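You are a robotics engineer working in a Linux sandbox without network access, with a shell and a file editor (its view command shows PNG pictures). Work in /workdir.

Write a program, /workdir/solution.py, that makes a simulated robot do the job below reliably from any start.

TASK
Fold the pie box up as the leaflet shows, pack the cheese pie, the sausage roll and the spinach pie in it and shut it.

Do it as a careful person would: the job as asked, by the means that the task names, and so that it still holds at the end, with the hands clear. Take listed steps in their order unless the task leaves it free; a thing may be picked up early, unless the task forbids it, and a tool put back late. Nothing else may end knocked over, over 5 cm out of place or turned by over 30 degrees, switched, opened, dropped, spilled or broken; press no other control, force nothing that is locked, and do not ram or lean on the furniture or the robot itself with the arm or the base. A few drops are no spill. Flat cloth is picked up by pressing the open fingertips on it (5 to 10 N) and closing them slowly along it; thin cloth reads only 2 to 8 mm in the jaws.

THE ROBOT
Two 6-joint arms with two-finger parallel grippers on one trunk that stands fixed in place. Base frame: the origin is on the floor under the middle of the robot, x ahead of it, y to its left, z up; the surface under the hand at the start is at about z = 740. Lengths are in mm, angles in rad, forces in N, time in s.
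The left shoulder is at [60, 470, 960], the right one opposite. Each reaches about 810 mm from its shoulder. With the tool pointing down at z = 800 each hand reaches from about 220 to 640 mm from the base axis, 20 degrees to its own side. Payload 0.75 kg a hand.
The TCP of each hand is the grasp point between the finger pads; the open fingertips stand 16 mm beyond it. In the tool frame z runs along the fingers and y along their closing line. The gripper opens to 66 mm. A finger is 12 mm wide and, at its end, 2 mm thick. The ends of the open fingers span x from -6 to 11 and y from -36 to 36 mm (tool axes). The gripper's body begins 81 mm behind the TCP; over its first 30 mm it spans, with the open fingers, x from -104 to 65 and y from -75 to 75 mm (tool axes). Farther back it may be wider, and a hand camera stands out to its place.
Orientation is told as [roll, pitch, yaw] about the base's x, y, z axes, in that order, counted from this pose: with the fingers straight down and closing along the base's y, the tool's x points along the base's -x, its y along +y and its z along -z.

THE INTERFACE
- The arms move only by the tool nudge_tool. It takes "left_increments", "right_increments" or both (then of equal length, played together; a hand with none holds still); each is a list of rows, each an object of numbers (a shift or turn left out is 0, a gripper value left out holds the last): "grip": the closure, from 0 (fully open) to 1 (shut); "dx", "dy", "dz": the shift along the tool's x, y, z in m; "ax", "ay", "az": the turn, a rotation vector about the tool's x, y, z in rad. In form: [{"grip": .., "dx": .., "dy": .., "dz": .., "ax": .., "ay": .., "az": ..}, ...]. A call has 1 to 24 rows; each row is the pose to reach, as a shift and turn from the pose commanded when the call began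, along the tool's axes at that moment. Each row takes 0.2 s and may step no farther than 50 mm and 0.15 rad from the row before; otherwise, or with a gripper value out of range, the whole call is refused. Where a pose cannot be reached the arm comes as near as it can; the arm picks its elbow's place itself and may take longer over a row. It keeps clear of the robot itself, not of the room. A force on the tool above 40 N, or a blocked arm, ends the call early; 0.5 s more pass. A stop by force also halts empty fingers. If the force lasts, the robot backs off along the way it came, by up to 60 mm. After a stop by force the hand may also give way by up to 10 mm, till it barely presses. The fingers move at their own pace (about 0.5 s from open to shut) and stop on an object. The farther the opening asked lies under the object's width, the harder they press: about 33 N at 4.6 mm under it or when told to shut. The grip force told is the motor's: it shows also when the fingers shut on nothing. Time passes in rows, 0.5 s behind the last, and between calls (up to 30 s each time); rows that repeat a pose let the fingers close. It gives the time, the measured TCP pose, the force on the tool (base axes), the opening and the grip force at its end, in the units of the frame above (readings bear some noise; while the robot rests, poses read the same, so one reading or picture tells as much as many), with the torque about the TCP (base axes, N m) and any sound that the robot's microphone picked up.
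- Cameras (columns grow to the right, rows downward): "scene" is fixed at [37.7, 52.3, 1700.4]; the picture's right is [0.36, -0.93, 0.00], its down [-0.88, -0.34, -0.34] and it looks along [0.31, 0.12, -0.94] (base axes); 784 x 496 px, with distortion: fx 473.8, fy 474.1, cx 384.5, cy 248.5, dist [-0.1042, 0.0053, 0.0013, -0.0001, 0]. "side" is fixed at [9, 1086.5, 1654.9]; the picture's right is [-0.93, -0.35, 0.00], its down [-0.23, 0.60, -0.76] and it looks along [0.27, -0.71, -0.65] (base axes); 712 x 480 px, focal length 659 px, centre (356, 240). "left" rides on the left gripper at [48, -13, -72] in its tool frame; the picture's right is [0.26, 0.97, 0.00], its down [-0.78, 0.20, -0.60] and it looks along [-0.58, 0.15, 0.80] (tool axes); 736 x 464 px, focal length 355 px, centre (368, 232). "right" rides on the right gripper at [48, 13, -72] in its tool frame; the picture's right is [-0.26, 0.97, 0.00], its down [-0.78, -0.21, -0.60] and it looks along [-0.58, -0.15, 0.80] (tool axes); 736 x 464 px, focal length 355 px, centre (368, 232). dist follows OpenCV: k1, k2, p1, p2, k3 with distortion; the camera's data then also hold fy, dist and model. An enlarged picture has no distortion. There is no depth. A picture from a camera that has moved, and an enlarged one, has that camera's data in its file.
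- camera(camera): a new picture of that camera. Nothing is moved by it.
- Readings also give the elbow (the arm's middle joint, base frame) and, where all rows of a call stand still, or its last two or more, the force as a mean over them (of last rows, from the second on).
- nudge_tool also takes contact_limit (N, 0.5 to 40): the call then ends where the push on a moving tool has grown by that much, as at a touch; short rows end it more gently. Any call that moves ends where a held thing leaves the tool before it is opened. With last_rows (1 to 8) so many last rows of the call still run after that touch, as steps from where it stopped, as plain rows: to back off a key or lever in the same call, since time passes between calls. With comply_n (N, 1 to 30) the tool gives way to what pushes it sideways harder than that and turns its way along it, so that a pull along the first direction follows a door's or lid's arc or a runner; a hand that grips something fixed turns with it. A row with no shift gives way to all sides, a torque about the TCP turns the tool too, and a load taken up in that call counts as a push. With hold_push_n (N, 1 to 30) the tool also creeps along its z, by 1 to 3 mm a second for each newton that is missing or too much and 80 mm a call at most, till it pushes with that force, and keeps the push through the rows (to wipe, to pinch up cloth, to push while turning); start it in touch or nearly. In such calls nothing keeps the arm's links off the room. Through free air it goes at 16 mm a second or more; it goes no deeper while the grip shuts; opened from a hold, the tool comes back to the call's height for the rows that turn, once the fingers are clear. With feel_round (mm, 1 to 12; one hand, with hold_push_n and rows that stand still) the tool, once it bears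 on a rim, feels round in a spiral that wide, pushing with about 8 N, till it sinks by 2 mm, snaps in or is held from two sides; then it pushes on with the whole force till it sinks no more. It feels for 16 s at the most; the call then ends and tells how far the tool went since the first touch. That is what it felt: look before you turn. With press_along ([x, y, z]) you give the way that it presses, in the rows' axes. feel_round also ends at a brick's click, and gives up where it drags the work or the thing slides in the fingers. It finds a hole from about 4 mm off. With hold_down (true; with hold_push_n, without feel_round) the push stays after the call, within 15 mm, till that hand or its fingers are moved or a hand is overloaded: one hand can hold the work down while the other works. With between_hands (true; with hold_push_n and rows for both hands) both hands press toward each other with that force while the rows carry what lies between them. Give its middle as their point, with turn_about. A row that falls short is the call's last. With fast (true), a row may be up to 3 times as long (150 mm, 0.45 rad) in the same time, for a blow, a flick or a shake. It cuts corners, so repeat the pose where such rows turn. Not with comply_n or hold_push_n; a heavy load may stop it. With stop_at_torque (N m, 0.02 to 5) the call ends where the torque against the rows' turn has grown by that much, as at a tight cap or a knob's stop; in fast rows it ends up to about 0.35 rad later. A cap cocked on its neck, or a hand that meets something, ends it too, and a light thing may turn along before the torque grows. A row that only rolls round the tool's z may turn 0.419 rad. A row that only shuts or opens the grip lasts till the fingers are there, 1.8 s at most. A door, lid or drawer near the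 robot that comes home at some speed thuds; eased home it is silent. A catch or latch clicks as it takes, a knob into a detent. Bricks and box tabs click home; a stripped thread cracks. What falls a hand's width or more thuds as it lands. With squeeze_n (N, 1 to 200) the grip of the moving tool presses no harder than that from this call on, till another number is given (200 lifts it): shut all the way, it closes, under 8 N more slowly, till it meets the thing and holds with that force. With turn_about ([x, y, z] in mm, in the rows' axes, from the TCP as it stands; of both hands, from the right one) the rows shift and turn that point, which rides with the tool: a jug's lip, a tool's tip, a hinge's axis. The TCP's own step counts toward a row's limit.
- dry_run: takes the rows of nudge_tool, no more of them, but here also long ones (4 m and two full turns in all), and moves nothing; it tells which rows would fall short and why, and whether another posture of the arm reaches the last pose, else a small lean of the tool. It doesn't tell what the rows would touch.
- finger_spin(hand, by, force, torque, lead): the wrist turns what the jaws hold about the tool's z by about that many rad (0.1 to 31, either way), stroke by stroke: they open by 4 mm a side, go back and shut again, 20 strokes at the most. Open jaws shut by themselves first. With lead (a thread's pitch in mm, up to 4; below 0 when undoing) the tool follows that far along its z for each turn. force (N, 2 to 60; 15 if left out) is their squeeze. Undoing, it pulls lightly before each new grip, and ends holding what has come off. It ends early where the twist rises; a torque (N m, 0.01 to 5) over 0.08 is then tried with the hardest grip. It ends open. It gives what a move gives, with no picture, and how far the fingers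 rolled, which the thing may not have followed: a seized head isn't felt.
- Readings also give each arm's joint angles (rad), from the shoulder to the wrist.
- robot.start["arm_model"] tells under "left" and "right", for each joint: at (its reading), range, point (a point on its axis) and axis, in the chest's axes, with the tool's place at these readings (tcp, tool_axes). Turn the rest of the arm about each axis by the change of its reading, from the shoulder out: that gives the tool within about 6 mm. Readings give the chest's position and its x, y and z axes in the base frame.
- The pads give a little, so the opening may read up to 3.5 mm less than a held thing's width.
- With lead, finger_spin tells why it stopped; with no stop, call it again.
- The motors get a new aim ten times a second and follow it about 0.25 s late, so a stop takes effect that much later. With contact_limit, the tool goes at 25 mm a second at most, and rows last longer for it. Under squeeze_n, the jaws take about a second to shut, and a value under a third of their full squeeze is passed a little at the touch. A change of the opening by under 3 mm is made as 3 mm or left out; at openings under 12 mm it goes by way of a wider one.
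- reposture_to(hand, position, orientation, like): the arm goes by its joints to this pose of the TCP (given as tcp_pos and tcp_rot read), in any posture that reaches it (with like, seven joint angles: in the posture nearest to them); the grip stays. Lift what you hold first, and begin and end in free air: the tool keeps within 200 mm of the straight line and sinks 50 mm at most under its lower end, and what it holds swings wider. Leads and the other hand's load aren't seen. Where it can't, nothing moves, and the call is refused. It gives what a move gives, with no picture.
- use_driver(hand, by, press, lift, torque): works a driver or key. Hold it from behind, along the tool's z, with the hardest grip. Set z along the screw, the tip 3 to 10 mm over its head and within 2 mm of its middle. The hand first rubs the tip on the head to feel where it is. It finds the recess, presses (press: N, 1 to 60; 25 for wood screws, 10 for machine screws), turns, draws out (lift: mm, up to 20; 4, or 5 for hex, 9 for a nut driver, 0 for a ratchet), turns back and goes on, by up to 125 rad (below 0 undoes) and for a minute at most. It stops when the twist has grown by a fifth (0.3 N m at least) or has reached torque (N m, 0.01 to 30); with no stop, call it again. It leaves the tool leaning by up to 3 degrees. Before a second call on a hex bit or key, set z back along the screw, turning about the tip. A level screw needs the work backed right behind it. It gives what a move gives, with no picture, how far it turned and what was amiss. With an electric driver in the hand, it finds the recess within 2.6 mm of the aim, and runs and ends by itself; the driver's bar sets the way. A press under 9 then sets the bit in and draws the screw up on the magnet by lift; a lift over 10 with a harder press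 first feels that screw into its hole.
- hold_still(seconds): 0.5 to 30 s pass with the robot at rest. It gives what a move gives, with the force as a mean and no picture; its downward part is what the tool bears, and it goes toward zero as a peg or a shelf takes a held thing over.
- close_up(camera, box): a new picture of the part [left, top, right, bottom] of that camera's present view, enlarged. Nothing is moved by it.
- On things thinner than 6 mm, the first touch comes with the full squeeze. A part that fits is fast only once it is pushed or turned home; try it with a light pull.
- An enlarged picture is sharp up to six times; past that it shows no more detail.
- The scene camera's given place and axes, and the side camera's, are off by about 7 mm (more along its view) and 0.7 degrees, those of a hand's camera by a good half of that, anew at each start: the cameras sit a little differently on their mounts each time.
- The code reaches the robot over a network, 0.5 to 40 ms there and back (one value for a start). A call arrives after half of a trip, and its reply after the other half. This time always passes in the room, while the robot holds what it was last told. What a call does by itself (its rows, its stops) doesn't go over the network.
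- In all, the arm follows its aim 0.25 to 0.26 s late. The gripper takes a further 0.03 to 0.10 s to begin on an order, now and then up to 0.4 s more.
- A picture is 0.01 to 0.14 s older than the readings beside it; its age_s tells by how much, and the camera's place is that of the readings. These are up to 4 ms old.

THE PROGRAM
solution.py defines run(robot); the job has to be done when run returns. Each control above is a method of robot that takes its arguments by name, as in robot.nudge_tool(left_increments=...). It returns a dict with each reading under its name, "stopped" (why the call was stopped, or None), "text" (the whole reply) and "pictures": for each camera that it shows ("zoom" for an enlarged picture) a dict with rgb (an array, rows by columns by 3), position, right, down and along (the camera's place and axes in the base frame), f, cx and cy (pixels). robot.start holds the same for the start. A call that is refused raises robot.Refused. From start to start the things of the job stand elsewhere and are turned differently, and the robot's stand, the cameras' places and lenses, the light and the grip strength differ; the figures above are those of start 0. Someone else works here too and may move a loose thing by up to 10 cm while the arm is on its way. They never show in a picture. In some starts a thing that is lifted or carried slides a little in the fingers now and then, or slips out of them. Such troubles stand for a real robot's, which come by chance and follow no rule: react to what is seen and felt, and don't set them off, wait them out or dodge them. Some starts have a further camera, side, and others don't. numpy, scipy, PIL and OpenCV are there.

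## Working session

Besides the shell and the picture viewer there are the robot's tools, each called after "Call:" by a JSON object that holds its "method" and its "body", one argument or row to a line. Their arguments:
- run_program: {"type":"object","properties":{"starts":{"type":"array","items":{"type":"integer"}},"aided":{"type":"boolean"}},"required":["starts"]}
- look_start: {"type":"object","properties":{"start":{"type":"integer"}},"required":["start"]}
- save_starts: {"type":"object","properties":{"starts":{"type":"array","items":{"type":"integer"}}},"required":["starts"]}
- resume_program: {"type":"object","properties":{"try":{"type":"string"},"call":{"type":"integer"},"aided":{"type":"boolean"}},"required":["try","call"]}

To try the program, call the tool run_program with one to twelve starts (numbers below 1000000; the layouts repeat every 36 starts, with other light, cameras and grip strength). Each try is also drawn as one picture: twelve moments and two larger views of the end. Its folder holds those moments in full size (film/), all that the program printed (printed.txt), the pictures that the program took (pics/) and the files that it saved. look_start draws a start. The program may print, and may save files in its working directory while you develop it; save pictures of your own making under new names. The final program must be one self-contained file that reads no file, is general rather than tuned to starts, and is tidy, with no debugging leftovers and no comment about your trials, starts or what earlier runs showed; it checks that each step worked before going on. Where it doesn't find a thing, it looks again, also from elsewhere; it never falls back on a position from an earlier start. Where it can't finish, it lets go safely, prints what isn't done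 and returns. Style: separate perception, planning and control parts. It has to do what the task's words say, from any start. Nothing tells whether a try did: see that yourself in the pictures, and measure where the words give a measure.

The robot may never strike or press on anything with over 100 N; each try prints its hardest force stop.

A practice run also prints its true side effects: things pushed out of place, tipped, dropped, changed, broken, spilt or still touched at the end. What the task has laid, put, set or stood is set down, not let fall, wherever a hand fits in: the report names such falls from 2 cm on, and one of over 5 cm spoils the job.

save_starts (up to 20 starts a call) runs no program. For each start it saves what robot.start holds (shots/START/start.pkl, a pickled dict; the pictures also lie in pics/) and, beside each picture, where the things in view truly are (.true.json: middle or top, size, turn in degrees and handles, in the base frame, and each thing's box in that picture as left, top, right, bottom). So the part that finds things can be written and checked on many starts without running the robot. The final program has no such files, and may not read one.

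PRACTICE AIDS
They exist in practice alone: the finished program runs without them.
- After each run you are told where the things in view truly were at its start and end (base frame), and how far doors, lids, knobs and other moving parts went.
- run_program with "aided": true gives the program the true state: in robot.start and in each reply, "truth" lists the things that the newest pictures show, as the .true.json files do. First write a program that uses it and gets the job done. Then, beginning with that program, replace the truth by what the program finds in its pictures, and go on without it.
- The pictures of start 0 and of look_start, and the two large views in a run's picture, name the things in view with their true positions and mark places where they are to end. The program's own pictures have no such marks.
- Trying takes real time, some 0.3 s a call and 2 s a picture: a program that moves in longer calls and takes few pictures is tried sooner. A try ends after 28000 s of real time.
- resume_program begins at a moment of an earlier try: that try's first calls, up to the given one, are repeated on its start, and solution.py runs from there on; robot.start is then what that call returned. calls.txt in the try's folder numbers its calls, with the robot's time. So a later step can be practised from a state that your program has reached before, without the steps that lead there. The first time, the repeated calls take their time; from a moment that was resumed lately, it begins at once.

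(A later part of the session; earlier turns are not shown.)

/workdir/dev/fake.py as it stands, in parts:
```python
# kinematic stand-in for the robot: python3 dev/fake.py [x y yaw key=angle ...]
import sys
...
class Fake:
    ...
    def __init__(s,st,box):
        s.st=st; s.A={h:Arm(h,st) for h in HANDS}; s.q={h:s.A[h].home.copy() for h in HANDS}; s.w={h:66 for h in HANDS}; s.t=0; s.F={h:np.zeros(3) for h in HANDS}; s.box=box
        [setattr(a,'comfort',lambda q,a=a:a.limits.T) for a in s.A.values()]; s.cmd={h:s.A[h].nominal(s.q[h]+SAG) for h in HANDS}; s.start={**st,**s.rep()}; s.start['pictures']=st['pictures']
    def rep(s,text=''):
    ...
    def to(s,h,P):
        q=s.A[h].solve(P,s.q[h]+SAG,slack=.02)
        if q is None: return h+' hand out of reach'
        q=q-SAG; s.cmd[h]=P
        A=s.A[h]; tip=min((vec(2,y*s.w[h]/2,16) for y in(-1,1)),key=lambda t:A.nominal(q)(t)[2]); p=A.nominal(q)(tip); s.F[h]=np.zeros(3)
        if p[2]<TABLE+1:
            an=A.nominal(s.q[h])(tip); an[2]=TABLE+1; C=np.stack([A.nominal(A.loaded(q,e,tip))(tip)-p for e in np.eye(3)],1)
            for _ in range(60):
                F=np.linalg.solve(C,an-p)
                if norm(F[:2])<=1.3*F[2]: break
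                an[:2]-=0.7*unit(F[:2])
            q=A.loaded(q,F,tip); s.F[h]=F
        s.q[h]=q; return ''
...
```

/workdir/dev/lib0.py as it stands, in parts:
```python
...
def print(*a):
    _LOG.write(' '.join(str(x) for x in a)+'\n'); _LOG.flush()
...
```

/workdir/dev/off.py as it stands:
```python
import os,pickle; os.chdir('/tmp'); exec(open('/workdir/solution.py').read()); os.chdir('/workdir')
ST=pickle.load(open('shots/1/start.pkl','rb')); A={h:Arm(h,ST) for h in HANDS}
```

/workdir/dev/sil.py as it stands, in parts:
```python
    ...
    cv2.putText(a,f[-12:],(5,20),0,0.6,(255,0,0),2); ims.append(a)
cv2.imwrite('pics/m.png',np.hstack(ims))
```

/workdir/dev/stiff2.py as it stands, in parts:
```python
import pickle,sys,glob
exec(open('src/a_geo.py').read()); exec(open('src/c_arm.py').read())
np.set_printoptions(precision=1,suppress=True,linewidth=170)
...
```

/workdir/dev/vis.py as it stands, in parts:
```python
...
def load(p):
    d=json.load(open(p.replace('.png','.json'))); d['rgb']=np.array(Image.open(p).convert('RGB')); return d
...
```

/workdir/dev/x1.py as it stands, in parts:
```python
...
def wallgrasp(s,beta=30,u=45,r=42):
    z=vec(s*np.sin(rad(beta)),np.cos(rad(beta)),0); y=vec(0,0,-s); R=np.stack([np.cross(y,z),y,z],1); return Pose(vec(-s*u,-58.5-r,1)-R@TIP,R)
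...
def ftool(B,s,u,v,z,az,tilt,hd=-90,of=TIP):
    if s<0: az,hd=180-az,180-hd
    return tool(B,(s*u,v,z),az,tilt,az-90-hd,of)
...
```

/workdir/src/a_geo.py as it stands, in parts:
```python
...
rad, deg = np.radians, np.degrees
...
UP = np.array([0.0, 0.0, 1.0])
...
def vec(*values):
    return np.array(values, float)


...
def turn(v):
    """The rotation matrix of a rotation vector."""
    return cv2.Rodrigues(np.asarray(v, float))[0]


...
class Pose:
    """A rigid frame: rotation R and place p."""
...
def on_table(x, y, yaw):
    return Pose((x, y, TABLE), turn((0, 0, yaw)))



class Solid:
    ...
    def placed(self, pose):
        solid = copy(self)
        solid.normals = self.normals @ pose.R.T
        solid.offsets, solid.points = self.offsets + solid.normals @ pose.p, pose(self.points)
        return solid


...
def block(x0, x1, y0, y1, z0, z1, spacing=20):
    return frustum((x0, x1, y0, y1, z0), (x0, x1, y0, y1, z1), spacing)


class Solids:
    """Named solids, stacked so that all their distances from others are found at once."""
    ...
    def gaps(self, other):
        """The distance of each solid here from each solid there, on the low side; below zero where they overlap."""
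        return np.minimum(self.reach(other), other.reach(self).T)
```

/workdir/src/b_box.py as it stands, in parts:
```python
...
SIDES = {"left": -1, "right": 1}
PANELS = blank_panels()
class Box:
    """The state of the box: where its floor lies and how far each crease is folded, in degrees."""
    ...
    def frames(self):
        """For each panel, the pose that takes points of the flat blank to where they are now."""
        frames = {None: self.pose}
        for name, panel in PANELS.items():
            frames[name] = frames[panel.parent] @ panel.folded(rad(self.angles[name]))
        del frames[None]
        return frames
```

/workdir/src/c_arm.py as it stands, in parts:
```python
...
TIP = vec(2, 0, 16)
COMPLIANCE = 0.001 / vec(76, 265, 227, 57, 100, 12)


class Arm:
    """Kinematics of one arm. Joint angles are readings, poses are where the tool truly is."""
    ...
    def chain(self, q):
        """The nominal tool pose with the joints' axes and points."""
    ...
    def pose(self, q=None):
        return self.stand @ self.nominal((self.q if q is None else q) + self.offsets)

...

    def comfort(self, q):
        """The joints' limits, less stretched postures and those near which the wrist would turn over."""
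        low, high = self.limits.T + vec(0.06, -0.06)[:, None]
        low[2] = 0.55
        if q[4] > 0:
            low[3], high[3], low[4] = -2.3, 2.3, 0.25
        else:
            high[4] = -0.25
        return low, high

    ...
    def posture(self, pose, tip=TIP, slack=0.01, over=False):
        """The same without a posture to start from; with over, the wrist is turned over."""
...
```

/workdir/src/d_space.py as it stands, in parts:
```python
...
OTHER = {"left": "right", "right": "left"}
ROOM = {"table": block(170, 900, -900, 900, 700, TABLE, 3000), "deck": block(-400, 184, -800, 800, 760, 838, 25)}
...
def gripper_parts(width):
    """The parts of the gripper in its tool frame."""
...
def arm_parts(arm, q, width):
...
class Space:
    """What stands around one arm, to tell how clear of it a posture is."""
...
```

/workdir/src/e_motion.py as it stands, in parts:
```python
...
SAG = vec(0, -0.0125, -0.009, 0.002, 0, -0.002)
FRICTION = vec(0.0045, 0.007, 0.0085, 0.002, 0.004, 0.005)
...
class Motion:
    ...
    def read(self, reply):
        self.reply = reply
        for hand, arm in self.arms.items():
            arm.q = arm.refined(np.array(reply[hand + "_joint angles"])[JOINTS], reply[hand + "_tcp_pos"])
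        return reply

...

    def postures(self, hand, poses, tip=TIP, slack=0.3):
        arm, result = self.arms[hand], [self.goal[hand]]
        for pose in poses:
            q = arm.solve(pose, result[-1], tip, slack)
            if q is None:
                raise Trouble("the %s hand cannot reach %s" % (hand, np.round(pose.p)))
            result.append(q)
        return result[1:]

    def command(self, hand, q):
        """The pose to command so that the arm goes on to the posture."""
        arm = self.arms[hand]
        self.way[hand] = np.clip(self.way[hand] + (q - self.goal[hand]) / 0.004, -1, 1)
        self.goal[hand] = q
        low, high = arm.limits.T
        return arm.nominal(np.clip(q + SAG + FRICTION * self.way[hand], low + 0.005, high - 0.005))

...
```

```bash
cd /workdir && cat > /tmp/fit.py <<'E'
import pickle,numpy as np
np.set_printoptions(precision=2,suppress=True,linewidth=200)
exec(open('dev/off.py').read())
D=[(s,)+d for s in(1,10) for d in pickle.load(open('runs/043_start%d/lag.pkl'%s,'rb'))]
X=[];Y=[];SG=[];K=[];J=[]
for s,h,q,c,sg,qm,F,pts,p in D:
    a=A[h]; pose,axes,points=a.chain(q)
    # levers of elbow, wrist, hand centre
    cs=[points[2],points[4],pose((-15,0,-110))]
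    lev=np.array([[ (np.cross(axes[j],c-points[j])@-UP) if (j<=1 or (j==2 and k>=1) or (j>2 and k==2)) else 0 for k,c in enumerate(cs)] for j in range(6)])/1000
    X.append(lev);Y.append((qm-c)*1000);SG.append(sg);K.append((s,h)); J.append(np.cross(axes,pose(TIP)-points).T/1000)
X=np.array(X);Y=np.array(Y);SG=np.array(SG);J=np.array(J)
for j in range(6):
    for sg in(1,-1):
        i=SG[:,j]==sg; M=np.c_[np.ones(i.sum()),X[i,j]]; w=np.linalg.lstsq(M,Y[i,j],rcond=1e-6)[0]; r=Y[i,j]-M@w
        print(j,sg,i.sum(),'w',w,'sd0 %.1f sd %.1f'%(Y[i,j].std(),r.std()),'mean by',[round(r[[k==kk for k,ii in zip(K,i) if ii]].mean(),1) for kk in sorted(set(K))], 'lev range',X[i,j].min(0),X[i,j].max(0))
E
python3 /tmp/fit.py
```

```text
0 1 80 w [-4.2  0.   0.   0. ] sd0 2.9 sd 2.9 mean by [np.float64(0.0), np.float64(0.0), np.float64(-0.6), np.float64(0.5)] lev range [0. 0. 0.] [0. 0. 0.]
0 -1 64 w [3.8 0.  0.  0. ] sd0 3.1 sd 3.1 mean by [np.float64(1.4), np.float64(-0.2), np.float64(-0.3), np.float64(-0.8)] lev range [0. 0. 0.] [0. 0. 0.]
1 1 64 w [  4.7   7.9 -48.   45.3] sd0 5.1 sd 5.0 mean by [np.float64(-0.0), np.float64(1.6), np.float64(-0.3), np.float64(-1.3)] lev range [-0.   0.3  0.2] [0.3 0.6 0.6]
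1 -1 80 w [-0.   7.2 16.8 48.7] sd0 8.7 sd 4.7 mean by [np.float64(1.0), np.float64(-1.4), np.float64(-0.4), np.float64(0.8)] lev range [-0.   0.3  0.2] [0.3 0.6 0.6]
2 1 80 w [-48.1   0.  223.6 -23.2] sd0 10.5 sd 9.1 mean by [np.float64(-0.6), np.float64(-1.8), np.float64(-0.3), np.float64(2.7)] lev range [0.  0.2 0.2] [0.  0.3 0.3]
2 -1 64 w [  2.4  -0.   70.8 -21.3] sd0 9.5 sd 9.4 mean by [np.float64(-1.6), np.float64(4.5), np.float64(-1.8), np.float64(-1.1)] lev range [0.  0.2 0.2] [0.  0.3 0.3]
3 1 64 w [-2.8  0.   0.  77.1] sd0 3.6 sd 2.9 mean by [np.float64(0.8), np.float64(-0.5), np.float64(0.2), np.float64(-0.5)] lev range [ 0.   0.  -0.1] [0.  0.  0.1]
3 -1 80 w [ 1.4  0.   0.  73.2] sd0 3.6 sd 3.0 mean by [np.float64(-0.3), np.float64(0.3), np.float64(-0.3), np.float64(0.3)] lev range [ 0.   0.  -0.1] [0.  0.  0.1]
4 1 80 w [-3.8  0.   0.  84.2] sd0 5.7 sd 5.3 mean by [np.float64(-0.2), np.float64(0.2), np.float64(1.2), np.float64(-1.1)] lev range [ 0.  0. -0.] [0. 0. 0.]
4 -1 64 w [ 2.7  0.   0.  96.3] sd0 6.1 sd 5.8 mean by [np.float64(1.9), np.float64(-1.4), np.float64(1.0), np.float64(-1.6)] lev range [ 0.  0. -0.] [0. 0. 0.]
5 1 64 w [ -5.3   0.    0.  151.3] sd0 5.0 sd 4.9 mean by [np.float64(0.9), np.float64(-0.3), np.float64(0.1), np.float64(-0.7)] lev range [ 0.  0. -0.] [0. 0. 0.]
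5 -1 80 w [ 4.8  0.   0.  60.9] sd0 4.8 sd 4.8 mean by [np.float64(0.5), np.float64(-1.0), np.float64(-1.5), np.float64(2.0)] lev range [ 0.  0. -0.] [0. 0. 0.]
```

```bash
cd /workdir && cat >> /tmp/fit.py <<'E'
print('----')
Q=np.array([d[2] for d in D]); prs=[i for i in range(len(D)-1) if SG[i].min()==1 and SG[i+1].max()==-1]
prs=np.array(prs); mid=(Y[prs]+Y[prs+1])/2; hf=(Y[prs+1]-Y[prs])/2
for j in range(6):
    L=X[prs,j]@np.array([0.3,0.3,1.0])
    for nm,y in(('mid',mid[:,j]),('half',hf[:,j])):
        M=np.c_[np.ones(len(prs)),L if nm=='mid' else abs(L)]; w=np.linalg.lstsq(M,y,rcond=1e-6)[0]; print(j,nm,w,'sd %.1f'%(y-M@w).std(),end='   ')
    print()
import matplotlib; matplotlib.use('Agg'); import matplotlib.pyplot as P
f,ax=P.subplots(2,3,figsize=(13,6)); col=[sorted(set(K)).index(K[i]) for i in prs]
for k,j in enumerate((1,2,4)):
    L=X[prs,j]@np.array([0.3,0.3,1.0]); ax[0,k].scatter(L,mid[:,j],c=col); ax[1,k].scatter(L,hf[:,j],c=col)
f.savefig('pics/m.png',dpi=70)
E
python3 /tmp/fit.py | sed -n '/----/,$p'
```

```text
----
0 mid [-0.1  0. ] sd 2.1   0 half [3.9 0. ] sd 2.2   
1 mid [ 2.4 24. ] sd 3.9   1 half [-0.9 21.6] sd 3.2   
2 mid [-13.4  70.9] sd 7.8   2 half [ 21.  -47.7] sd 5.9   
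3 mid [-0.9 77.9] sd 2.2   3 half [1.9 1.2] sd 1.9   
4 mid [-0.8 84.9] sd 4.5   4 half [3.4 1.1] sd 3.4   
5 mid [ -0.3 103.9] sd 3.8   5 half [  5.3 -79. ] sd 3.2   Traceback (most recent call last):
  File "/tmp/fit.py", line 25, in <module>
    import matplotlib; matplotlib.use('Agg'); import matplotlib.pyplot as P
    ^^^^^^^^^^^^^^^^^
ModuleNotFoundError: No module named 'matplotlib'
```

```bash
cd /workdir && sed -i '/matplotlib/,$d' /tmp/fit.py && cat >> /tmp/fit.py <<'E'
print('====')
i=np.argsort(Q[prs,2])
for k in i[::2]: print(K[prs[k]],Q[prs[k]],'lev',X[prs[k],2,1:],'up/dn',Y[prs[k],2].round(),Y[prs[k]+1,2].round(),'sh',Y[prs[k],1].round(),Y[prs[k]+1,1].round())
E
python3 /tmp/fit.py | sed -n '/====/,$p'
```

```text
====
(1, 'right') [ 1.   1.1  0.6  0.7  1.5 -2.5] lev [0.3 0.3] up/dn 22.0 59.0 sh 8.0 20.0
(1, 'left') [ 0.7  0.9  0.6 -0.2  2.1  0. ] lev [0.3 0.3] up/dn 32.0 -5.0 sh -9.0 50.0
(1, 'left') [0.8 1.  0.6 0.  1.5 0. ] lev [0.3 0.3] up/dn 37.0 16.0 sh 1.0 46.0
(10, 'left') [ 1.3  0.9  0.7 -0.4  0.9  2.4] lev [0.3 0.3] up/dn 10.0 24.0 sh 7.0 37.0
(10, 'right') [0.7 1.1 0.7 0.6 2.  0.9] lev [0.3 0.2] up/dn 21.0 20.0 sh -3.0 32.0
(1, 'right') [1.1 1.  0.8 0.1 1.6 0.5] lev [0.3 0.3] up/dn 19.0 23.0 sh 5.0 36.0
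(1, 'right') [ 0.8  0.9  0.9 -0.   1.4 -1.4] lev [0.3 0.3] up/dn 11.0 10.0 sh 8.0 41.0
(1, 'right') [ 1.2  0.8  1.1 -0.3  1.5 -2.2] lev [0.3 0.3] up/dn 28.0 37.0 sh -2.0 31.0
(1, 'left') [0.8 0.8 1.1 0.1 1.4 1.4] lev [0.3 0.3] up/dn 20.0 24.0 sh 1.0 32.0
(1, 'left') [ 1.   0.7  1.1 -0.6  1.1  0.4] lev [0.3 0.3] up/dn 17.0 21.0 sh 2.0 36.0
(1, 'right') [ 1.2  0.7  1.2 -0.3  1.4 -2.7] lev [0.3 0.3] up/dn -0.0 21.0 sh 11.0 38.0
(1, 'left') [ 0.5  0.5  1.4 -0.1  1.3  1. ] lev [0.3 0.3] up/dn 4.0 11.0 sh 9.0 36.0
(1, 'right') [ 1.   0.6  1.4 -0.1  1.4 -1.1] lev [0.3 0.3] up/dn -17.0 2.0 sh 16.0 41.0
(1, 'left') [ 0.6  0.4  1.6 -0.6  1.5 -0.6] lev [0.3 0.2] up/dn -8.0 5.0 sh 12.0 35.0
(1, 'left') [ 0.5  0.3  1.6 -0.2  1.5 -1. ] lev [0.3 0.2] up/dn 9.0 26.0 sh 2.0 23.0
(10, 'right') [ 0.7  0.5  1.7 -0.8  1.3 -2.5] lev [0.3 0.2] up/dn 4.0 23.0 sh 7.0 29.0
(10, 'left') [ 1.1  0.5  1.7 -0.1  0.7 -1.2] lev [0.3 0.3] up/dn -1.0 10.0 sh 12.0 35.0
(10, 'right') [0.2 0.4 1.7 0.7 1.2 1.1] lev [0.3 0.3] up/dn 6.0 16.0 sh 6.0 31.0
(1, 'left') [ 0.2  0.3  1.7  0.6  1.1 -2.6] lev [0.3 0.3] up/dn 7.0 18.0 sh 4.0 24.0
(10, 'right') [ 0.4  0.3  1.8  0.4  1.1 -0.5] lev [0.3 0.3] up/dn 4.0 15.0 sh 7.0 28.0
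(10, 'right') [ 0.6  0.4  1.8 -0.   1.   1.8] lev [0.2 0.2] up/dn 12.0 19.0 sh -1.0 28.0
(10, 'right') [0.6 0.4 1.8 0.1 0.5 1.9] lev [0.2 0.3] up/dn 5.0 10.0 sh 6.0 32.0
(10, 'right') [0.7 0.3 1.9 0.  1.  0.3] lev [0.2 0.3] up/dn 1.0 8.0 sh 5.0 30.0
(10, 'right') [0.4 0.4 1.9 0.3 1.1 2. ] lev [0.2 0.2] up/dn 1.0 11.0 sh 4.0 28.0
(1, 'left') [ 0.9  0.1  2.  -0.1  1.   2.4] lev [0.3 0.3] up/dn 0.0 21.0 sh 6.0 22.0
(1, 'left') [ 0.5  0.2  2.1  0.   1.  -0.7] lev [0.2 0.2] up/dn 5.0 17.0 sh 1.0 18.0
(10, 'right') [-0.2  0.1  2.1  0.4  1.5  1.4] lev [0.3 0.2] up/dn 4.0 16.0 sh 4.0 19.0
(1, 'left') [0.2 0.1 2.2 0.6 0.8 2.1] lev [0.2 0.2] up/dn 1.0 15.0 sh 4.0 24.0
(1, 'left') [0.6 0.1 2.3 0.8 0.7 0.3] lev [0.2 0.2] up/dn -2.0 14.0 sh 5.0 19.0
(1, 'left') [ 0.5 -0.2  2.3  0.1  0.9 -1.2] lev [0.3 0.3] up/dn -1.0 9.0 sh 6.0 23.0
(10, 'right') [ 0.6 -0.1  2.4 -0.5  1.2  1.4] lev [0.2 0.2] up/dn -3.0 10.0 sh 3.0 17.0
(1, 'left') [0.1 0.  2.4 0.1 0.5 1.8] lev [0.2 0.2] up/dn -9.0 9.0 sh 7.0 19.0
```

```bash
cd /workdir && sed -i "/print('----')/,\$d" /tmp/fit.py && cat >> /tmp/fit.py <<'E'
print('====')
from scipy.optimize import least_squares
L=X@np.array([0.3,0.3,1.0])
def model(x):
    a,b,c,d=x.reshape(4,6); return a+b*L-SG*(c+d*abs(L))
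def res(x):
    e=Y-model(x); return np.r_[np.einsum('nij,nj->ni',J,e).ravel(),0.15*e.ravel(),x[:6]*0.5,x[18:]*0.1]
x=least_squares(res,np.zeros(24)).x; print(np.round(x.reshape(4,6),1).tolist())
e=np.einsum('nij,nj->ni',J,Y-model(x)); print('new',e.std(0),abs(e).max(0))
old=-(SAG+FRICTION*SG)*1000; e=np.einsum('nij,nj->ni',J,Y-old); print('old',e.std(0),e.mean(0),abs(e).max(0))
E
python3 /tmp/fit.py | sed -n '/====/,$p'
```

```text
====
[[-0.3, -2.2, -3.2, -0.6, -1.0, -0.2], [-332.7, 32.1, 37.5, 90.5, 41.7, 103.5], [3.3, 1.8, 11.2, 2.4, 2.9, 5.0], [-0.0, 15.5, -13.4, 1.3, 0.9, -0.2]]
new [1.2 1.2 1.1] [3.3 3.4 3.5]
old [1.6 1.5 4.1] [-0.4 -0.1 -3.4] [ 4.4  4.4 17.4]
```

```bash
cd /workdir && python3 - <<'E'
import re
s=open('src/c_arm.py').read()
s=s.replace('''COMPLIANCE = 0.001 / vec(76, 265, 227, 57, 100, 12)
''','''COMPLIANCE = 0.001 / vec(76, 265, 227, 57, 100, 12)
SAG = vec(0, -2.2, -3.2, -0.6, -1, 0), vec(0, 32, 37.5, 90, 42, 103)
FRICTION = vec(3.3, 1.8, 6.8, 2.4, 2.9, 5), vec(0, 15.5, 0, 0, 0, 0)
''')
s=s.replace('''    def comfort(self, q):''','''    def lag(self, q, way):
        """How far the joints come to rest from their command, by weight and by friction against the way they went."""
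        pose, axes, points = self.chain(q)
        lever = np.zeros(6)
        for place, weight, joints in ((points[2], 0.3, 2), (points[4], 0.3, 3), (pose((-15, 0, -110)), 1.0, 6)):
            lever[:joints] -= weight * np.cross(axes, place - points)[:joints, 2] / 1000
        return (SAG[0] + SAG[1] * lever - way * (FRICTION[0] + FRICTION[1] * np.abs(lever))) / 1000

    def comfort(self, q):''')
open('src/c_arm.py','w').write(s)
s=open('src/e_motion.py').read()
s=re.sub(r'SAG = .*\nFRICTION = .*\n','',s)
s=s.replace('q + SAG + FRICTION * self.way[hand]','q - arm.lag(q, self.way[hand])').replace('def postures(self, hand, poses, tip=TIP, slack=0.3)','def postures(self, hand, poses, tip=TIP, slack=0.06)')
open('src/e_motion.py','w').write(s)
s=open('dev/fake.py').read()
s=s.replace('s.q[h]+SAG) for h','s.q[h]-s.A[h].lag(s.q[h],0)) for h').replace('s.q[h]+SAG,slack','s.q[h],slack').replace('q=q-SAG;','q=q+s.A[h].lag(q,0);')
open('dev/fake.py','w').write(s)
E
python3 - <<'E'
import json,glob
for s in range(20):
    t={}
    for f in glob.glob('/workdir/shots/%d/pics/*.true.json'%s):
        j=json.load(open(f)); j=j if isinstance(j,list) else j.get('things',j)
        for x in j: t[x['name']]=x
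    if s==0: print({k:{a:b for a,b in v.items() if a!='box'} for k,v in t.items() if 'pie box ' not in k})
    print(s,*[(k[:6],[round(c) for c in t[k]['centre'][:2]],round(t[k].get('yaw',0))) for k in t if k in('pie box','pastry tray') or 'leaf' in k])
E
```

```text
{'pie box': {'name': 'pie box', 'centre': [322.0, 276.0, 741.0], 'size': [181.0, 117.0, 2.0], 'yaw': -76.0, 'tilt': 0, 'foot_top_z': [740.0, 742.0]}, 'cheese pie': {'name': 'cheese pie', 'centre': [302.0, -76.0, 754.0], 'size': [64.0, 54.0, 21.0], 'yaw': -78.0, 'tilt': 0, 'foot_top_z': [744.0, 765.0]}, 'sausage roll': {'name': 'sausage roll', 'centre': [388.0, -57.0, 755.0], 'size': [85.0, 33.0, 22.0], 'yaw': -78.0, 'tilt': 0, 'foot_top_z': [744.0, 766.0]}, 'spinach pie': {'name': 'spinach pie', 'centre': [474.0, -39.0, 754.0], 'size': [54.0, 54.0, 20.0], 'yaw': -78.0, 'tilt': 0, 'foot_top_z': [744.0, 763.0]}, 'pastry tray': {'name': 'pastry tray', 'centre': [388.0, -57.0, 744.0], 'size': [140.0, 280.0, 8.0], 'yaw': -78.0, 'tilt': 0, 'foot_top_z': [740.0, 748.0]}}
0 ('pie bo', [322, 276], -76) ('pastry', [388, -57], -78)
1 ('pie bo', [371, 172], -96) ('pastry', [455, -255], 54)
2 ('pie bo', [310, 160], -111) ('pastry', [382, -193], -175)
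3 ('pie bo', [343, 175], -70) ('pastry', [381, -159], -163)
4 ('pie bo', [361, 217], -76) ('pastry', [408, -161], -85)
5 ('pie bo', [319, 163], -57) ('pastry', [363, -197], -124)
6 ('pie bo', [361, 111], -65) ('pastry', [455, -234], 106)
7 ('pie bo', [301, 275], -129)
8 ('pie bo', [362, 20], -126)
9 ('pie bo', [384, 315], -69)
10 ('pie bo', [351, 91], -82) ('pastry', [388, -267], -109)
11 ('pie bo', [345, 310], -81) ('pastry', [450, -110], -70)
12 ('pie bo', [372, 92], -66) ('pastry', [422, -263], -169)
13 ('pie bo', [361, 277], -72) ('pastry', [354, -155], 161)
14 ('pie bo', [307, 180], -98) ('pastry', [459, -136], -114)
15 ('pie bo', [361, 146], -85) ('pastry', [409, -246], 73)
16 ('pie bo', [308, 130], -88) ('pastry', [363, -268], -101)
17 ('pie bo', [318, 54], -116) ('pastry', [355, -257], -105)
18 ('pie bo', [402, 286], -104)
19 ('pie bo', [295, 202], -95) ('pastry', [443, -72], -75)
```

View /workdir/pics/lay.png

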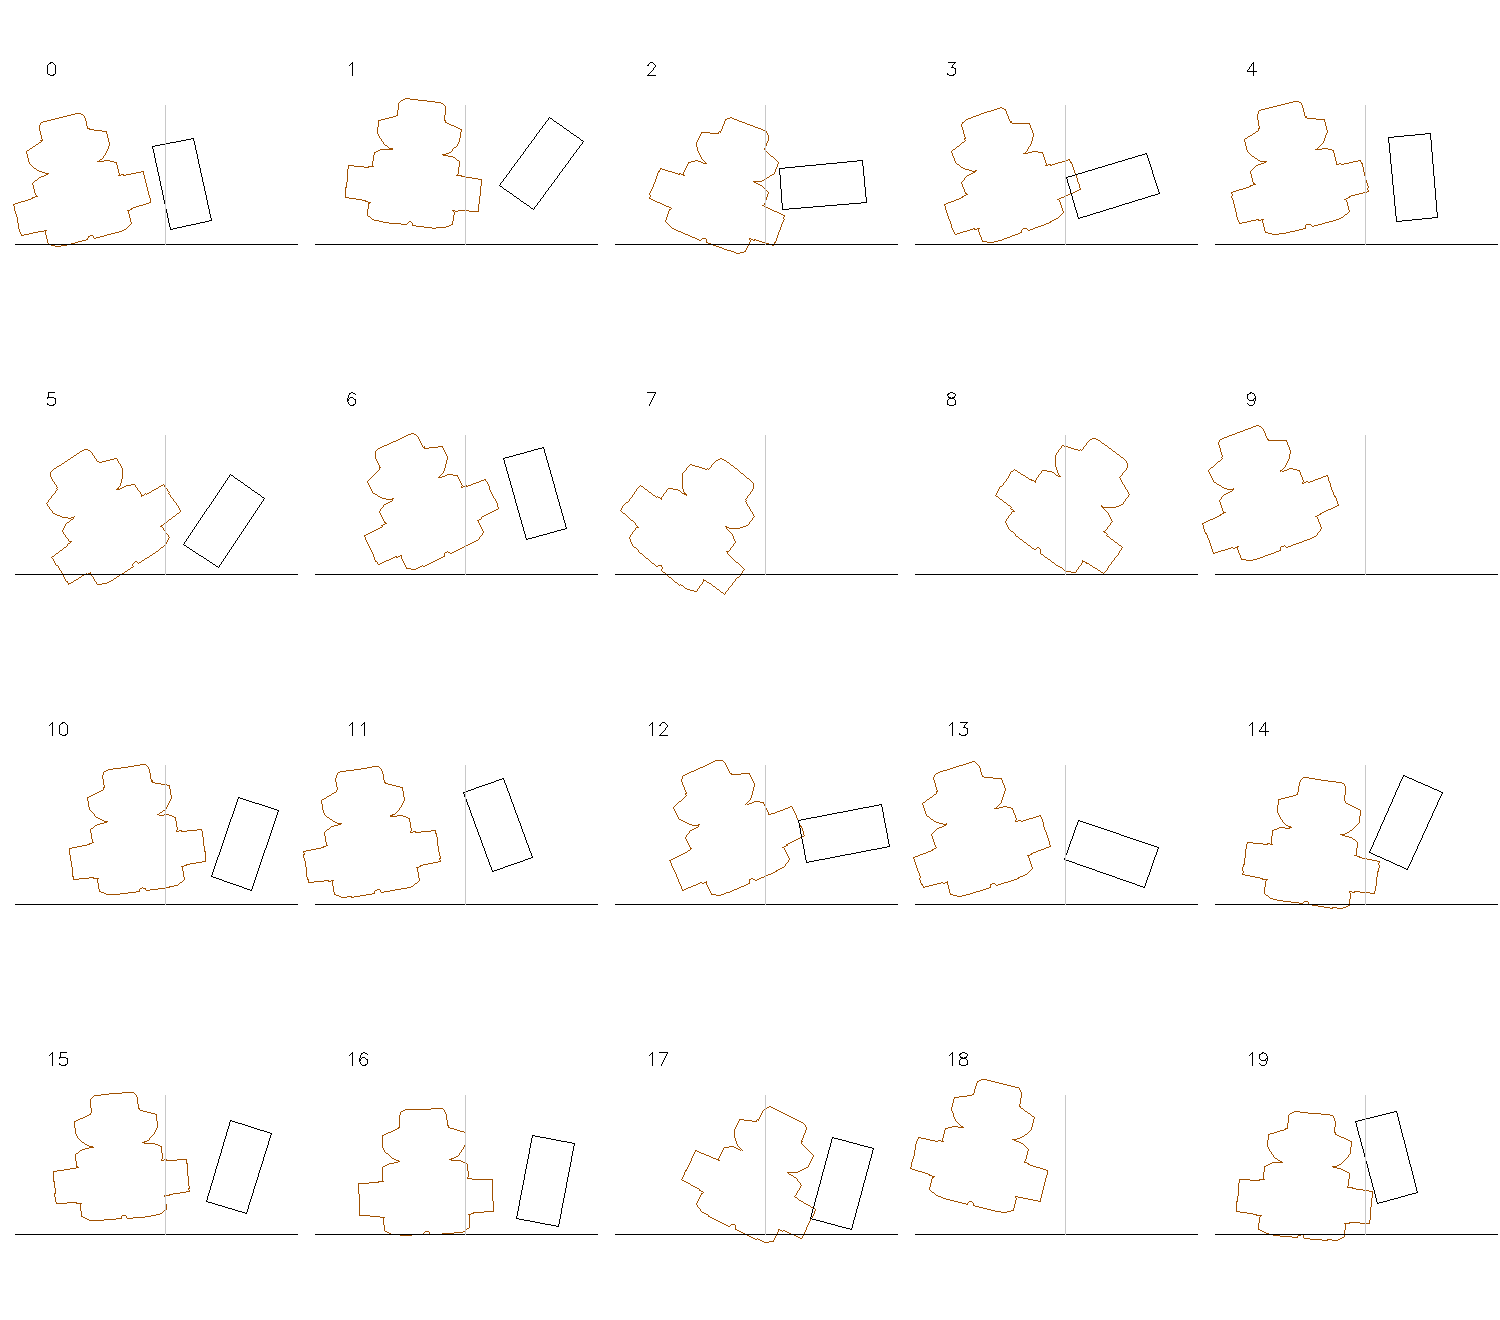

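```bash
cd /workdir && cat > dev/dp.py <<'E'
# offline: choose finger orientations along a tip path
exec(open('dev/off.py').read())
def tilted(B,s,phi,piv=155):
    p=vec(-s*piv,0,0); R=turn((0,-s*rad(phi),0)); return B@Pose(p-R@p,R)
PASTRY=block(240,600,-400,60,700,767,3000)
def holder(side,S,**k):
    h=OTHER[side]; q=A[h].posture(S.frames()['front']@wallgrasp(SIDES[side],**k)); assert q is not None,'holder'
    return {'other '+n:x for n,x in arm_parts(A[h],q,2).items()},q
def margin(a,q):
    lo,hi=a.comfort(q); return min(np.minimum(q-lo,hi-q))
def cands(h,s,S,tip,touch,things,width=0,of=TIP,AZ=range(-90,91,18),TI=range(8,64,7),HD=range(-180,180,20),over=False):
    a=A[h]; sp=Space(a,things,S); G=Solids(gripper_parts(width)); fing=np.array([n.endswith('finger') for n in G.names]); out=[]
    sol={**ROOM,**things,**{n:PANELS[n].solid.placed(f) for n,f in S.frames().items()}}; W=Solids(sol); tc=np.array([n in touch for n in W.names]); oth=np.array([n.startswith('other') for n in W.names])
    low=np.array([n=='floor' or n.endswith(('outer','top','inner')) and S.angles[n.split()[0]+' outer']==0 for n in W.names])
    for az in AZ:
        for ti in TI:
            for hd in HD:
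                T=ftool(S.pose,s,*tip,az,ti,hd,of); q=a.posture(T,over=over)
                if q is None: continue
                mg=margin(a,q)
                if mg<0.1: continue
                g=Solids({n:p.placed(T) for n,p in gripper_parts(width).items()}).gaps(W); g[:,oth]-=10
                pen=g[np.ix_(fing,tc)].min() if tc.any() else 0; g[np.ix_(fing,tc)]=99; g[np.ix_(fing,low)]+=10; g[fing]+=5
                i,j=np.unravel_index(g.argmin(),g.shape)
                if g[i,j]>0: out.append((max(0,22-g[i,j])**2/10+max(0,-pen-1)**2/4+max(0,0.4-mg)**2*100,q,(az,ti,hd),'%s/%s %d pen %d mg %.1f'%(W.names[j],G.names[i],g[i,j],pen,mg)))
    return out
def dp(C,w=6):
    cost=np.array([c[0] for c in C[0]]); back=[]
    for a,b in zip(C,C[1:]):
        if not b: print('none at',len(back)+1); return
        d=np.array([c[1] for c in a])[:,None]-np.array([c[1] for c in b])[None]; t=cost[:,None]+w*((d*[1,1,1,1,1,.8])**2).sum(2)*3
        back.append(t.argmin(0)); cost=t.min(0)+[c[0] for c in b]
    i=cost.argmin(); p=[i]; print('cost %.1f'%cost[i])
    for b in back[::-1]: p.insert(0,b[p[0]])
    return [c[i] for c,i in zip(C,p)]
def eartip(sv,a,r=43,z=16,off=5):
    a=rad(a); return (88.5+r*np.cos(a)+off*np.sin(a),sv*(58.5-r*np.sin(a)+off*np.cos(a)),z)
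def show(P,tips):
    for p,t in zip(P or [],tips): print('  ',np.round(t).astype(int),p[2],p[1],p[3])
E
cat > /tmp/t1.py <<'E'
exec(open('dev/dp.py').read())
import sys,time
side=sys.argv[1]; s=SIDES[side]; x,y,yaw,phi=map(float,sys.argv[2:6]); B=tilted(on_table(x,y,rad(yaw)),s,phi)
base={'front':90,'back':83}
th,q=holder(side,Box(B,base),u=35,beta=25); print(sys.argv[1:],'holder',q); th['pastry']=PASTRY
for wall,sv in(('back',1),('front',-1)):
    e=side+' %s ear'%wall; an=[0,35,75,115,150]; tips=[eartip(sv,a,z=16 if sv>0 else 28,off=14 if a==0 else 5) for a in an]
    C=[cands(side,s,Box(B,{**base,e:a}),t,[e],th,AZ=range(-72,73,24),TI=range(10,64,8),HD=range(-180,180,30)) for a,t in zip(an,tips)]
    show(dp(C),tips); base[e]=90
E
(time python3 /tmp/t1.py right 335 150 -105 10) 2>&1 > /tmp/a.txt & python3 /tmp/t1.py left 335 175 -95 0 > /tmp/b.txt; wait; cat /tmp/a.txt /tmp/b.txt
```

```text
real	0m16.325s
user	0m15.923s
sys	0m0.100s
['right', '335', '150', '-105', '10'] holder [0.5 0.3 2.3 1.  0.7 0.9]
cost 76.5
   [132  72  16] (-48, 42, -90) [ 1.2  0.7  1.5 -0.8  0.7 -1.2] right front ear/housing 11 pen -3 mg 0.4
   [127  38  16] (-48, 34, -120) [ 1.2  0.7  1.4 -0.6  0.8 -0.9] deck/housing 19 pen -6 mg 0.4
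   [104  18  16] (-24, 34, -120) [ 1.2  0.7  1.4 -0.3  0.7 -1. ] right back ear/minus knuckle 17 pen -1 mg 0.4
   [75 17 16] (-24, 34, -90) [ 1.2  0.8  1.2 -0.3  0.7 -1.6] right wing/camera 11 pen 0 mg 0.3
   [54 33 16] (-48, 34, -90) [ 1.2  1.   0.8 -0.5  1.1 -1.5] deck/housing 7 pen 0 mg 0.1
cost 25.9
   [132 -72  28] (0, 18, -90) [ 1.2  0.7  1.3  0.   1.  -1.6] deck/plus finger 24 pen 0 mg 0.4
   [127 -38  28] (0, 18, -90) [ 1.2  0.7  1.2  0.   1.1 -1.7] right front ear/plus knuckle 24 pen -3 mg 0.4
   [104 -18  28] (0, 26, -90) [ 1.1  0.7  1.2  0.1  0.9 -1.8] right front ear/minus knuckle 21 pen 0 mg 0.4
   [ 75 -17  28] (0, 34, -90) [ 1.1  0.8  1.2  0.1  0.7 -1.8] front/minus knuckle 14 pen 0 mg 0.4
   [ 54 -33  28] (24, 42, -90) [ 1.1  0.9  1.1  0.6  0.8 -2.1] right back ear/plus knuckle 11 pen 0 mg 0.3
['left', '335', '175', '-95', '0'] holder [1.2 1.  1.  0.2 0.8 2.8]
cost 77.6
   [132  72  16] (-24, 50, -120) [0.  0.6 2.3 1.7 0.8 2.1] left wing/rail 13 pen -4 mg 0.5
   [127  38  16] (-24, 42, -90) [0.1 0.5 2.4 1.7 0.6 1.6] table/minus finger 18 pen -4 mg 0.4
   [104  18  16] (-24, 42, -90) [0.2 0.4 2.4 1.8 0.6 1.5] left wing/camera 17 pen 0 mg 0.4
   [75 17 16] (-24, 42, -90) [0.3 0.4 2.4 1.9 0.6 1.5] left front ear/rail 12 pen 1 mg 0.3
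   [54 33 16] (-24, 42, -90) [0.4 0.5 2.3 1.9 0.6 1.6] left wing/camera 0 pen 0 mg 0.3
cost 23.5
   [132 -72  28] (0, 42, -120) [0.1 0.3 2.6 1.3 0.8 2.4] deck/housing 22 pen 0 mg 0.5
   [127 -38  28] (0, 42, -120) [0.1 0.4 2.4 1.2 0.8 2.5] left front ear/plus knuckle 26 pen 0 mg 0.5
   [104 -18  28] (0, 34, -90) [0.2 0.4 2.4 1.1 0.7 2.3] left back ear/plus finger 21 pen 0 mg 0.4
   [ 75 -17  28] (0, 34, -90) [0.3 0.4 2.3 1.2 0.6 2.3] front/plus knuckle 14 pen 0 mg 0.4
   [ 54 -33  28] (24, 42, -90) [0.3 0.5 2.2 1.  0.9 2.6] left back ear/minus knuckle 11 pen 0 mg 0.4
```

```bash
cd /workdir && sed -i 's/AZ=range(-72,73,24),TI=range(10,64,8),HD=range(-180,180,30)/AZ=range(-60,49,15),TI=range(14,56,6),HD=range(-135,-44,15)/' /tmp/t1.py && (for p in "365 110 -95 10" "365 110 -110 10" "380 90 -100 12"; do python3 /tmp/t1.py right $p; done > /tmp/a.txt) & (cd /workdir; sleep 1; for p in "365 175 -95 0" "365 175 -80 0" "365 175 -110 0"; do python3 /tmp/t1.py left $p; done > /tmp/b.txt); wait; cat /tmp/a.txt /tmp/b.txt
```

```text
['right', '365', '110', '-95', '10'] holder [0.6 0.3 2.2 1.1 0.6 1.1]
cost 51.4
   [132  72  16] (15, 50, -135) [ 0.7  0.8  1.4  0.9  0.9 -2.1] right back ear/plus knuckle 23 pen 0 mg 0.4
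   [127  38  16] (-15, 38, -90) [ 0.9  0.6  1.6  0.3  0.5 -2.4] right back ear/minus knuckle 19 pen -3 mg 0.2
   [104  18  16] (-30, 32, -75) [ 1.   0.7  1.5 -0.2  0.6 -2.2] right wing/camera 15 pen 0 mg 0.4
   [75 17 16] (-30, 32, -90) [ 1.1  0.8  1.3 -0.2  0.7 -1.9] right wing/camera 14 pen 0 mg 0.4
   [54 33 16] (-45, 32, -90) [ 1.1  0.9  1.1 -0.4  0.8 -1.8] right wing/camera 11 pen 0 mg 0.3
cost 23.0
   [132 -72  28] (15, 20, -75) [ 1.1  0.6  1.4  0.2  1.  -2.3] right front ear/minus knuckle 24 pen 0 mg 0.5
   [127 -38  28] (15, 20, -75) [ 1.   0.7  1.3  0.2  1.  -2.4] right front ear/minus knuckle 25 pen -1 mg 0.5
   [104 -18  28] (0, 20, -75) [ 1.   0.7  1.2  0.1  1.  -2.3] front/minus knuckle 19 pen -1 mg 0.4
   [ 75 -17  28] (15, 26, -90) [ 1.   0.8  1.1  0.3  1.1 -2.2] right back ear/plus finger 14 pen 0 mg 0.3
   [ 54 -33  28] (30, 32, -90) [ 1.   0.9  0.9  0.4  1.2 -2.2] right back ear/plus knuckle 12 pen 0 mg 0.2
['right', '365', '110', '-110', '10'] holder [0.5 0.4 2.1 0.9 0.8 1. ]
cost 49.7
   [132  72  16] (-45, 44, -105) [ 1.1  0.6  1.7 -0.9  0.6 -0.8] right inner/rail 14 pen -5 mg 0.3
   [127  38  16] (-45, 38, -105) [ 1.2  0.6  1.6 -0.7  0.7 -0.9] deck/housing 18 pen -5 mg 0.5
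   [104  18  16] (-30, 32, -120) [ 1.1  0.7  1.4 -0.4  0.7 -0.9] right front ear/plus knuckle 17 pen -2 mg 0.5
   [75 17 16] (-30, 32, -105) [ 1.1  0.8  1.3 -0.3  0.8 -1.2] right front ear/rail 13 pen 2 mg 0.4
   [54 33 16] (-45, 32, -90) [ 1.2  0.9  1.  -0.4  1.  -1.5] right wing/camera 11 pen 0 mg 0.2
cost 19.7
   [132 -72  28] (-15, 20, -90) [ 1.2  0.6  1.4 -0.1  0.9 -1.5] right front ear/minus knuckle 26 pen 2 mg 0.5
   [127 -38  28] (-15, 20, -90) [ 1.2  0.7  1.4 -0.1  0.9 -1.6] right front ear/minus knuckle 24 pen -1 mg 0.5
   [104 -18  28] (0, 20, -90) [ 1.1  0.7  1.2  0.   1.  -1.7] right front ear/minus knuckle 20 pen 0 mg 0.4
   [ 75 -17  28] (15, 26, -90) [ 1.   0.8  1.2  0.2  1.  -1.8] right back ear/plus finger 14 pen 0 mg 0.4
   [ 54 -33  28] (30, 32, -90) [ 1.   0.9  1.1  0.4  1.  -1.9] right back ear/plus knuckle 12 pen 0 mg 0.3
['right', '380', '90', '-100', '12'] holder [0.6 0.4 2.1 1.1 0.7 1.1]
cost 47.4
   [132  72  16] (-45, 44, -90) [ 1.   0.6  1.6 -0.8  0.5 -1.4] right front ear/housing 12 pen -3 mg 0.2
   [127  38  16] (-45, 38, -75) [ 1.   0.6  1.6 -0.6  0.6 -1.8] right front ear/rail 17 pen -1 mg 0.3
   [104  18  16] (-30, 38, -90) [ 1.   0.6  1.6 -0.3  0.5 -1.7] right front ear/plus knuckle 19 pen 0 mg 0.3
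   [75 17 16] (-30, 32, -90) [ 1.   0.7  1.3 -0.2  0.7 -1.8] right wing/camera 14 pen 0 mg 0.4
   [54 33 16] (-45, 32, -90) [ 1.1  0.9  1.1 -0.4  0.9 -1.7] right wing/camera 11 pen 0 mg 0.3
cost 21.0
   [132 -72  28] (15, 20, -75) [ 1.1  0.6  1.4  0.1  1.  -2.2] right front ear/minus knuckle 24 pen 0 mg 0.6
   [127 -38  28] (15, 20, -75) [ 1.   0.7  1.3  0.1  1.1 -2.3] right front ear/minus knuckle 25 pen -1 mg 0.5
   [104 -18  28] (0, 20, -75) [ 1.   0.7  1.2  0.1  1.1 -2.2] front/minus knuckle 19 pen -1 mg 0.4
   [ 75 -17  28] (15, 26, -90) [ 1.   0.8  1.1  0.2  1.1 -2.1] right back ear/plus finger 14 pen 0 mg 0.3
   [ 54 -33  28] (30, 32, -90) [ 1.   0.9  1.   0.4  1.2 -2.1] right back ear/plus knuckle 12 pen 0 mg 0.3
['left', '365', '175', '-95', '0'] holder [1.1 1.  0.9 0.2 0.9 2.7]
cost 58.8
   [132  72  16] (0, 44, -45) [0.  0.7 1.9 1.  1.  1.5] table/minus finger 16 pen -2 mg 0.5
   [127  38  16] (0, 44, -75) [0.1 0.6 2.  1.1 0.9 2. ] table/minus finger 18 pen -2 mg 0.6
   [104  18  16] (-15, 44, -105) [0.1 0.5 2.3 1.5 0.7 2.1] left back ear/plus knuckle 18 pen 0 mg 0.5
   [75 17 16] (-15, 50, -105) [0.2 0.6 2.3 1.7 0.8 2. ] left front ear/rail 10 pen 2 mg 0.5
   [54 33 16] (-30, 44, -105) [0.4 0.5 2.3 2.  0.6 1.8] left front ear/housing 6 pen 0 mg 0.3
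cost 19.1
   [132 -72  28] (0, 50, -120) [-0.   0.5  2.4  1.3  0.9  2.4] deck/housing 26 pen 0 mg 0.6
   [127 -38  28] (0, 44, -105) [0.1 0.5 2.3 1.2 0.8 2.3] left front ear/plus knuckle 26 pen 0 mg 0.6
   [104 -18  28] (0, 44, -105) [0.1 0.5 2.3 1.2 0.8 2.4] left back ear/minus finger 22 pen 2 mg 0.6
   [ 75 -17  28] (0, 44, -105) [0.2 0.5 2.2 1.3 0.8 2.4] left back ear/plus finger 16 pen 0 mg 0.5
   [ 54 -33  28] (15, 50, -105) [0.2 0.6 2.1 1.1 1.  2.6] front/plus knuckle 10 pen 0 mg 0.4
['left', '365', '175', '-80', '0'] holder [1.1 1.  0.8 0.3 1.  2.3]
cost 67.9
   [132  72  16] (0, 44, -45) [0.  0.5 2.2 1.3 0.8 1.4] table/minus finger 16 pen -2 mg 0.5
   [127  38  16] (0, 44, -75) [0.1 0.5 2.3 1.5 0.7 1.8] table/minus finger 18 pen -2 mg 0.5
   [104  18  16] (0, 44, -90) [0.1 0.5 2.4 1.6 0.7 2. ] left wing/camera 14 pen 0 mg 0.5
   [75 17 16] (0, 50, -105) [0.2 0.5 2.3 1.7 0.8 2.2] left wing/rail 12 pen 1 mg 0.6
   [54 33 16] (-15, 50, -120) [0.3 0.5 2.4 2.2 0.7 2.1] left front ear/rail 3 pen 0 mg 0.1
cost 21.8
   [132 -72  28] (15, 38, -105) [0.2 0.3 2.6 1.4 0.7 2.5] deck/rail 21 pen -2 mg 0.4
   [127 -38  28] (0, 38, -120) [0.2 0.3 2.6 1.6 0.6 2.5] deck/rail 27 pen 0 mg 0.4
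   [104 -18  28] (0, 44, -120) [0.2 0.4 2.5 1.7 0.7 2.5] left back ear/minus finger 21 pen 1 mg 0.5
   [ 75 -17  28] (0, 44, -105) [0.3 0.4 2.4 1.7 0.7 2.2] left back ear/plus finger 16 pen 0 mg 0.4
   [ 54 -33  28] (15, 50, -105) [0.3 0.5 2.3 1.5 0.8 2.5] front/plus knuckle 10 pen 0 mg 0.5Traceback (most recent call last):
  File "/tmp/t1.py", line 5, in <module>
    th,q=holder(side,Box(B,base),u=35,beta=25); print(sys.argv[1:],'holder',q); th['pastry']=PASTRY
         ~~~~~~^^^^^^^^^^^^^^^^^^^^^^^^^^^^^^^
  File "<string>", line 7, in holder
AssertionError: holder
```

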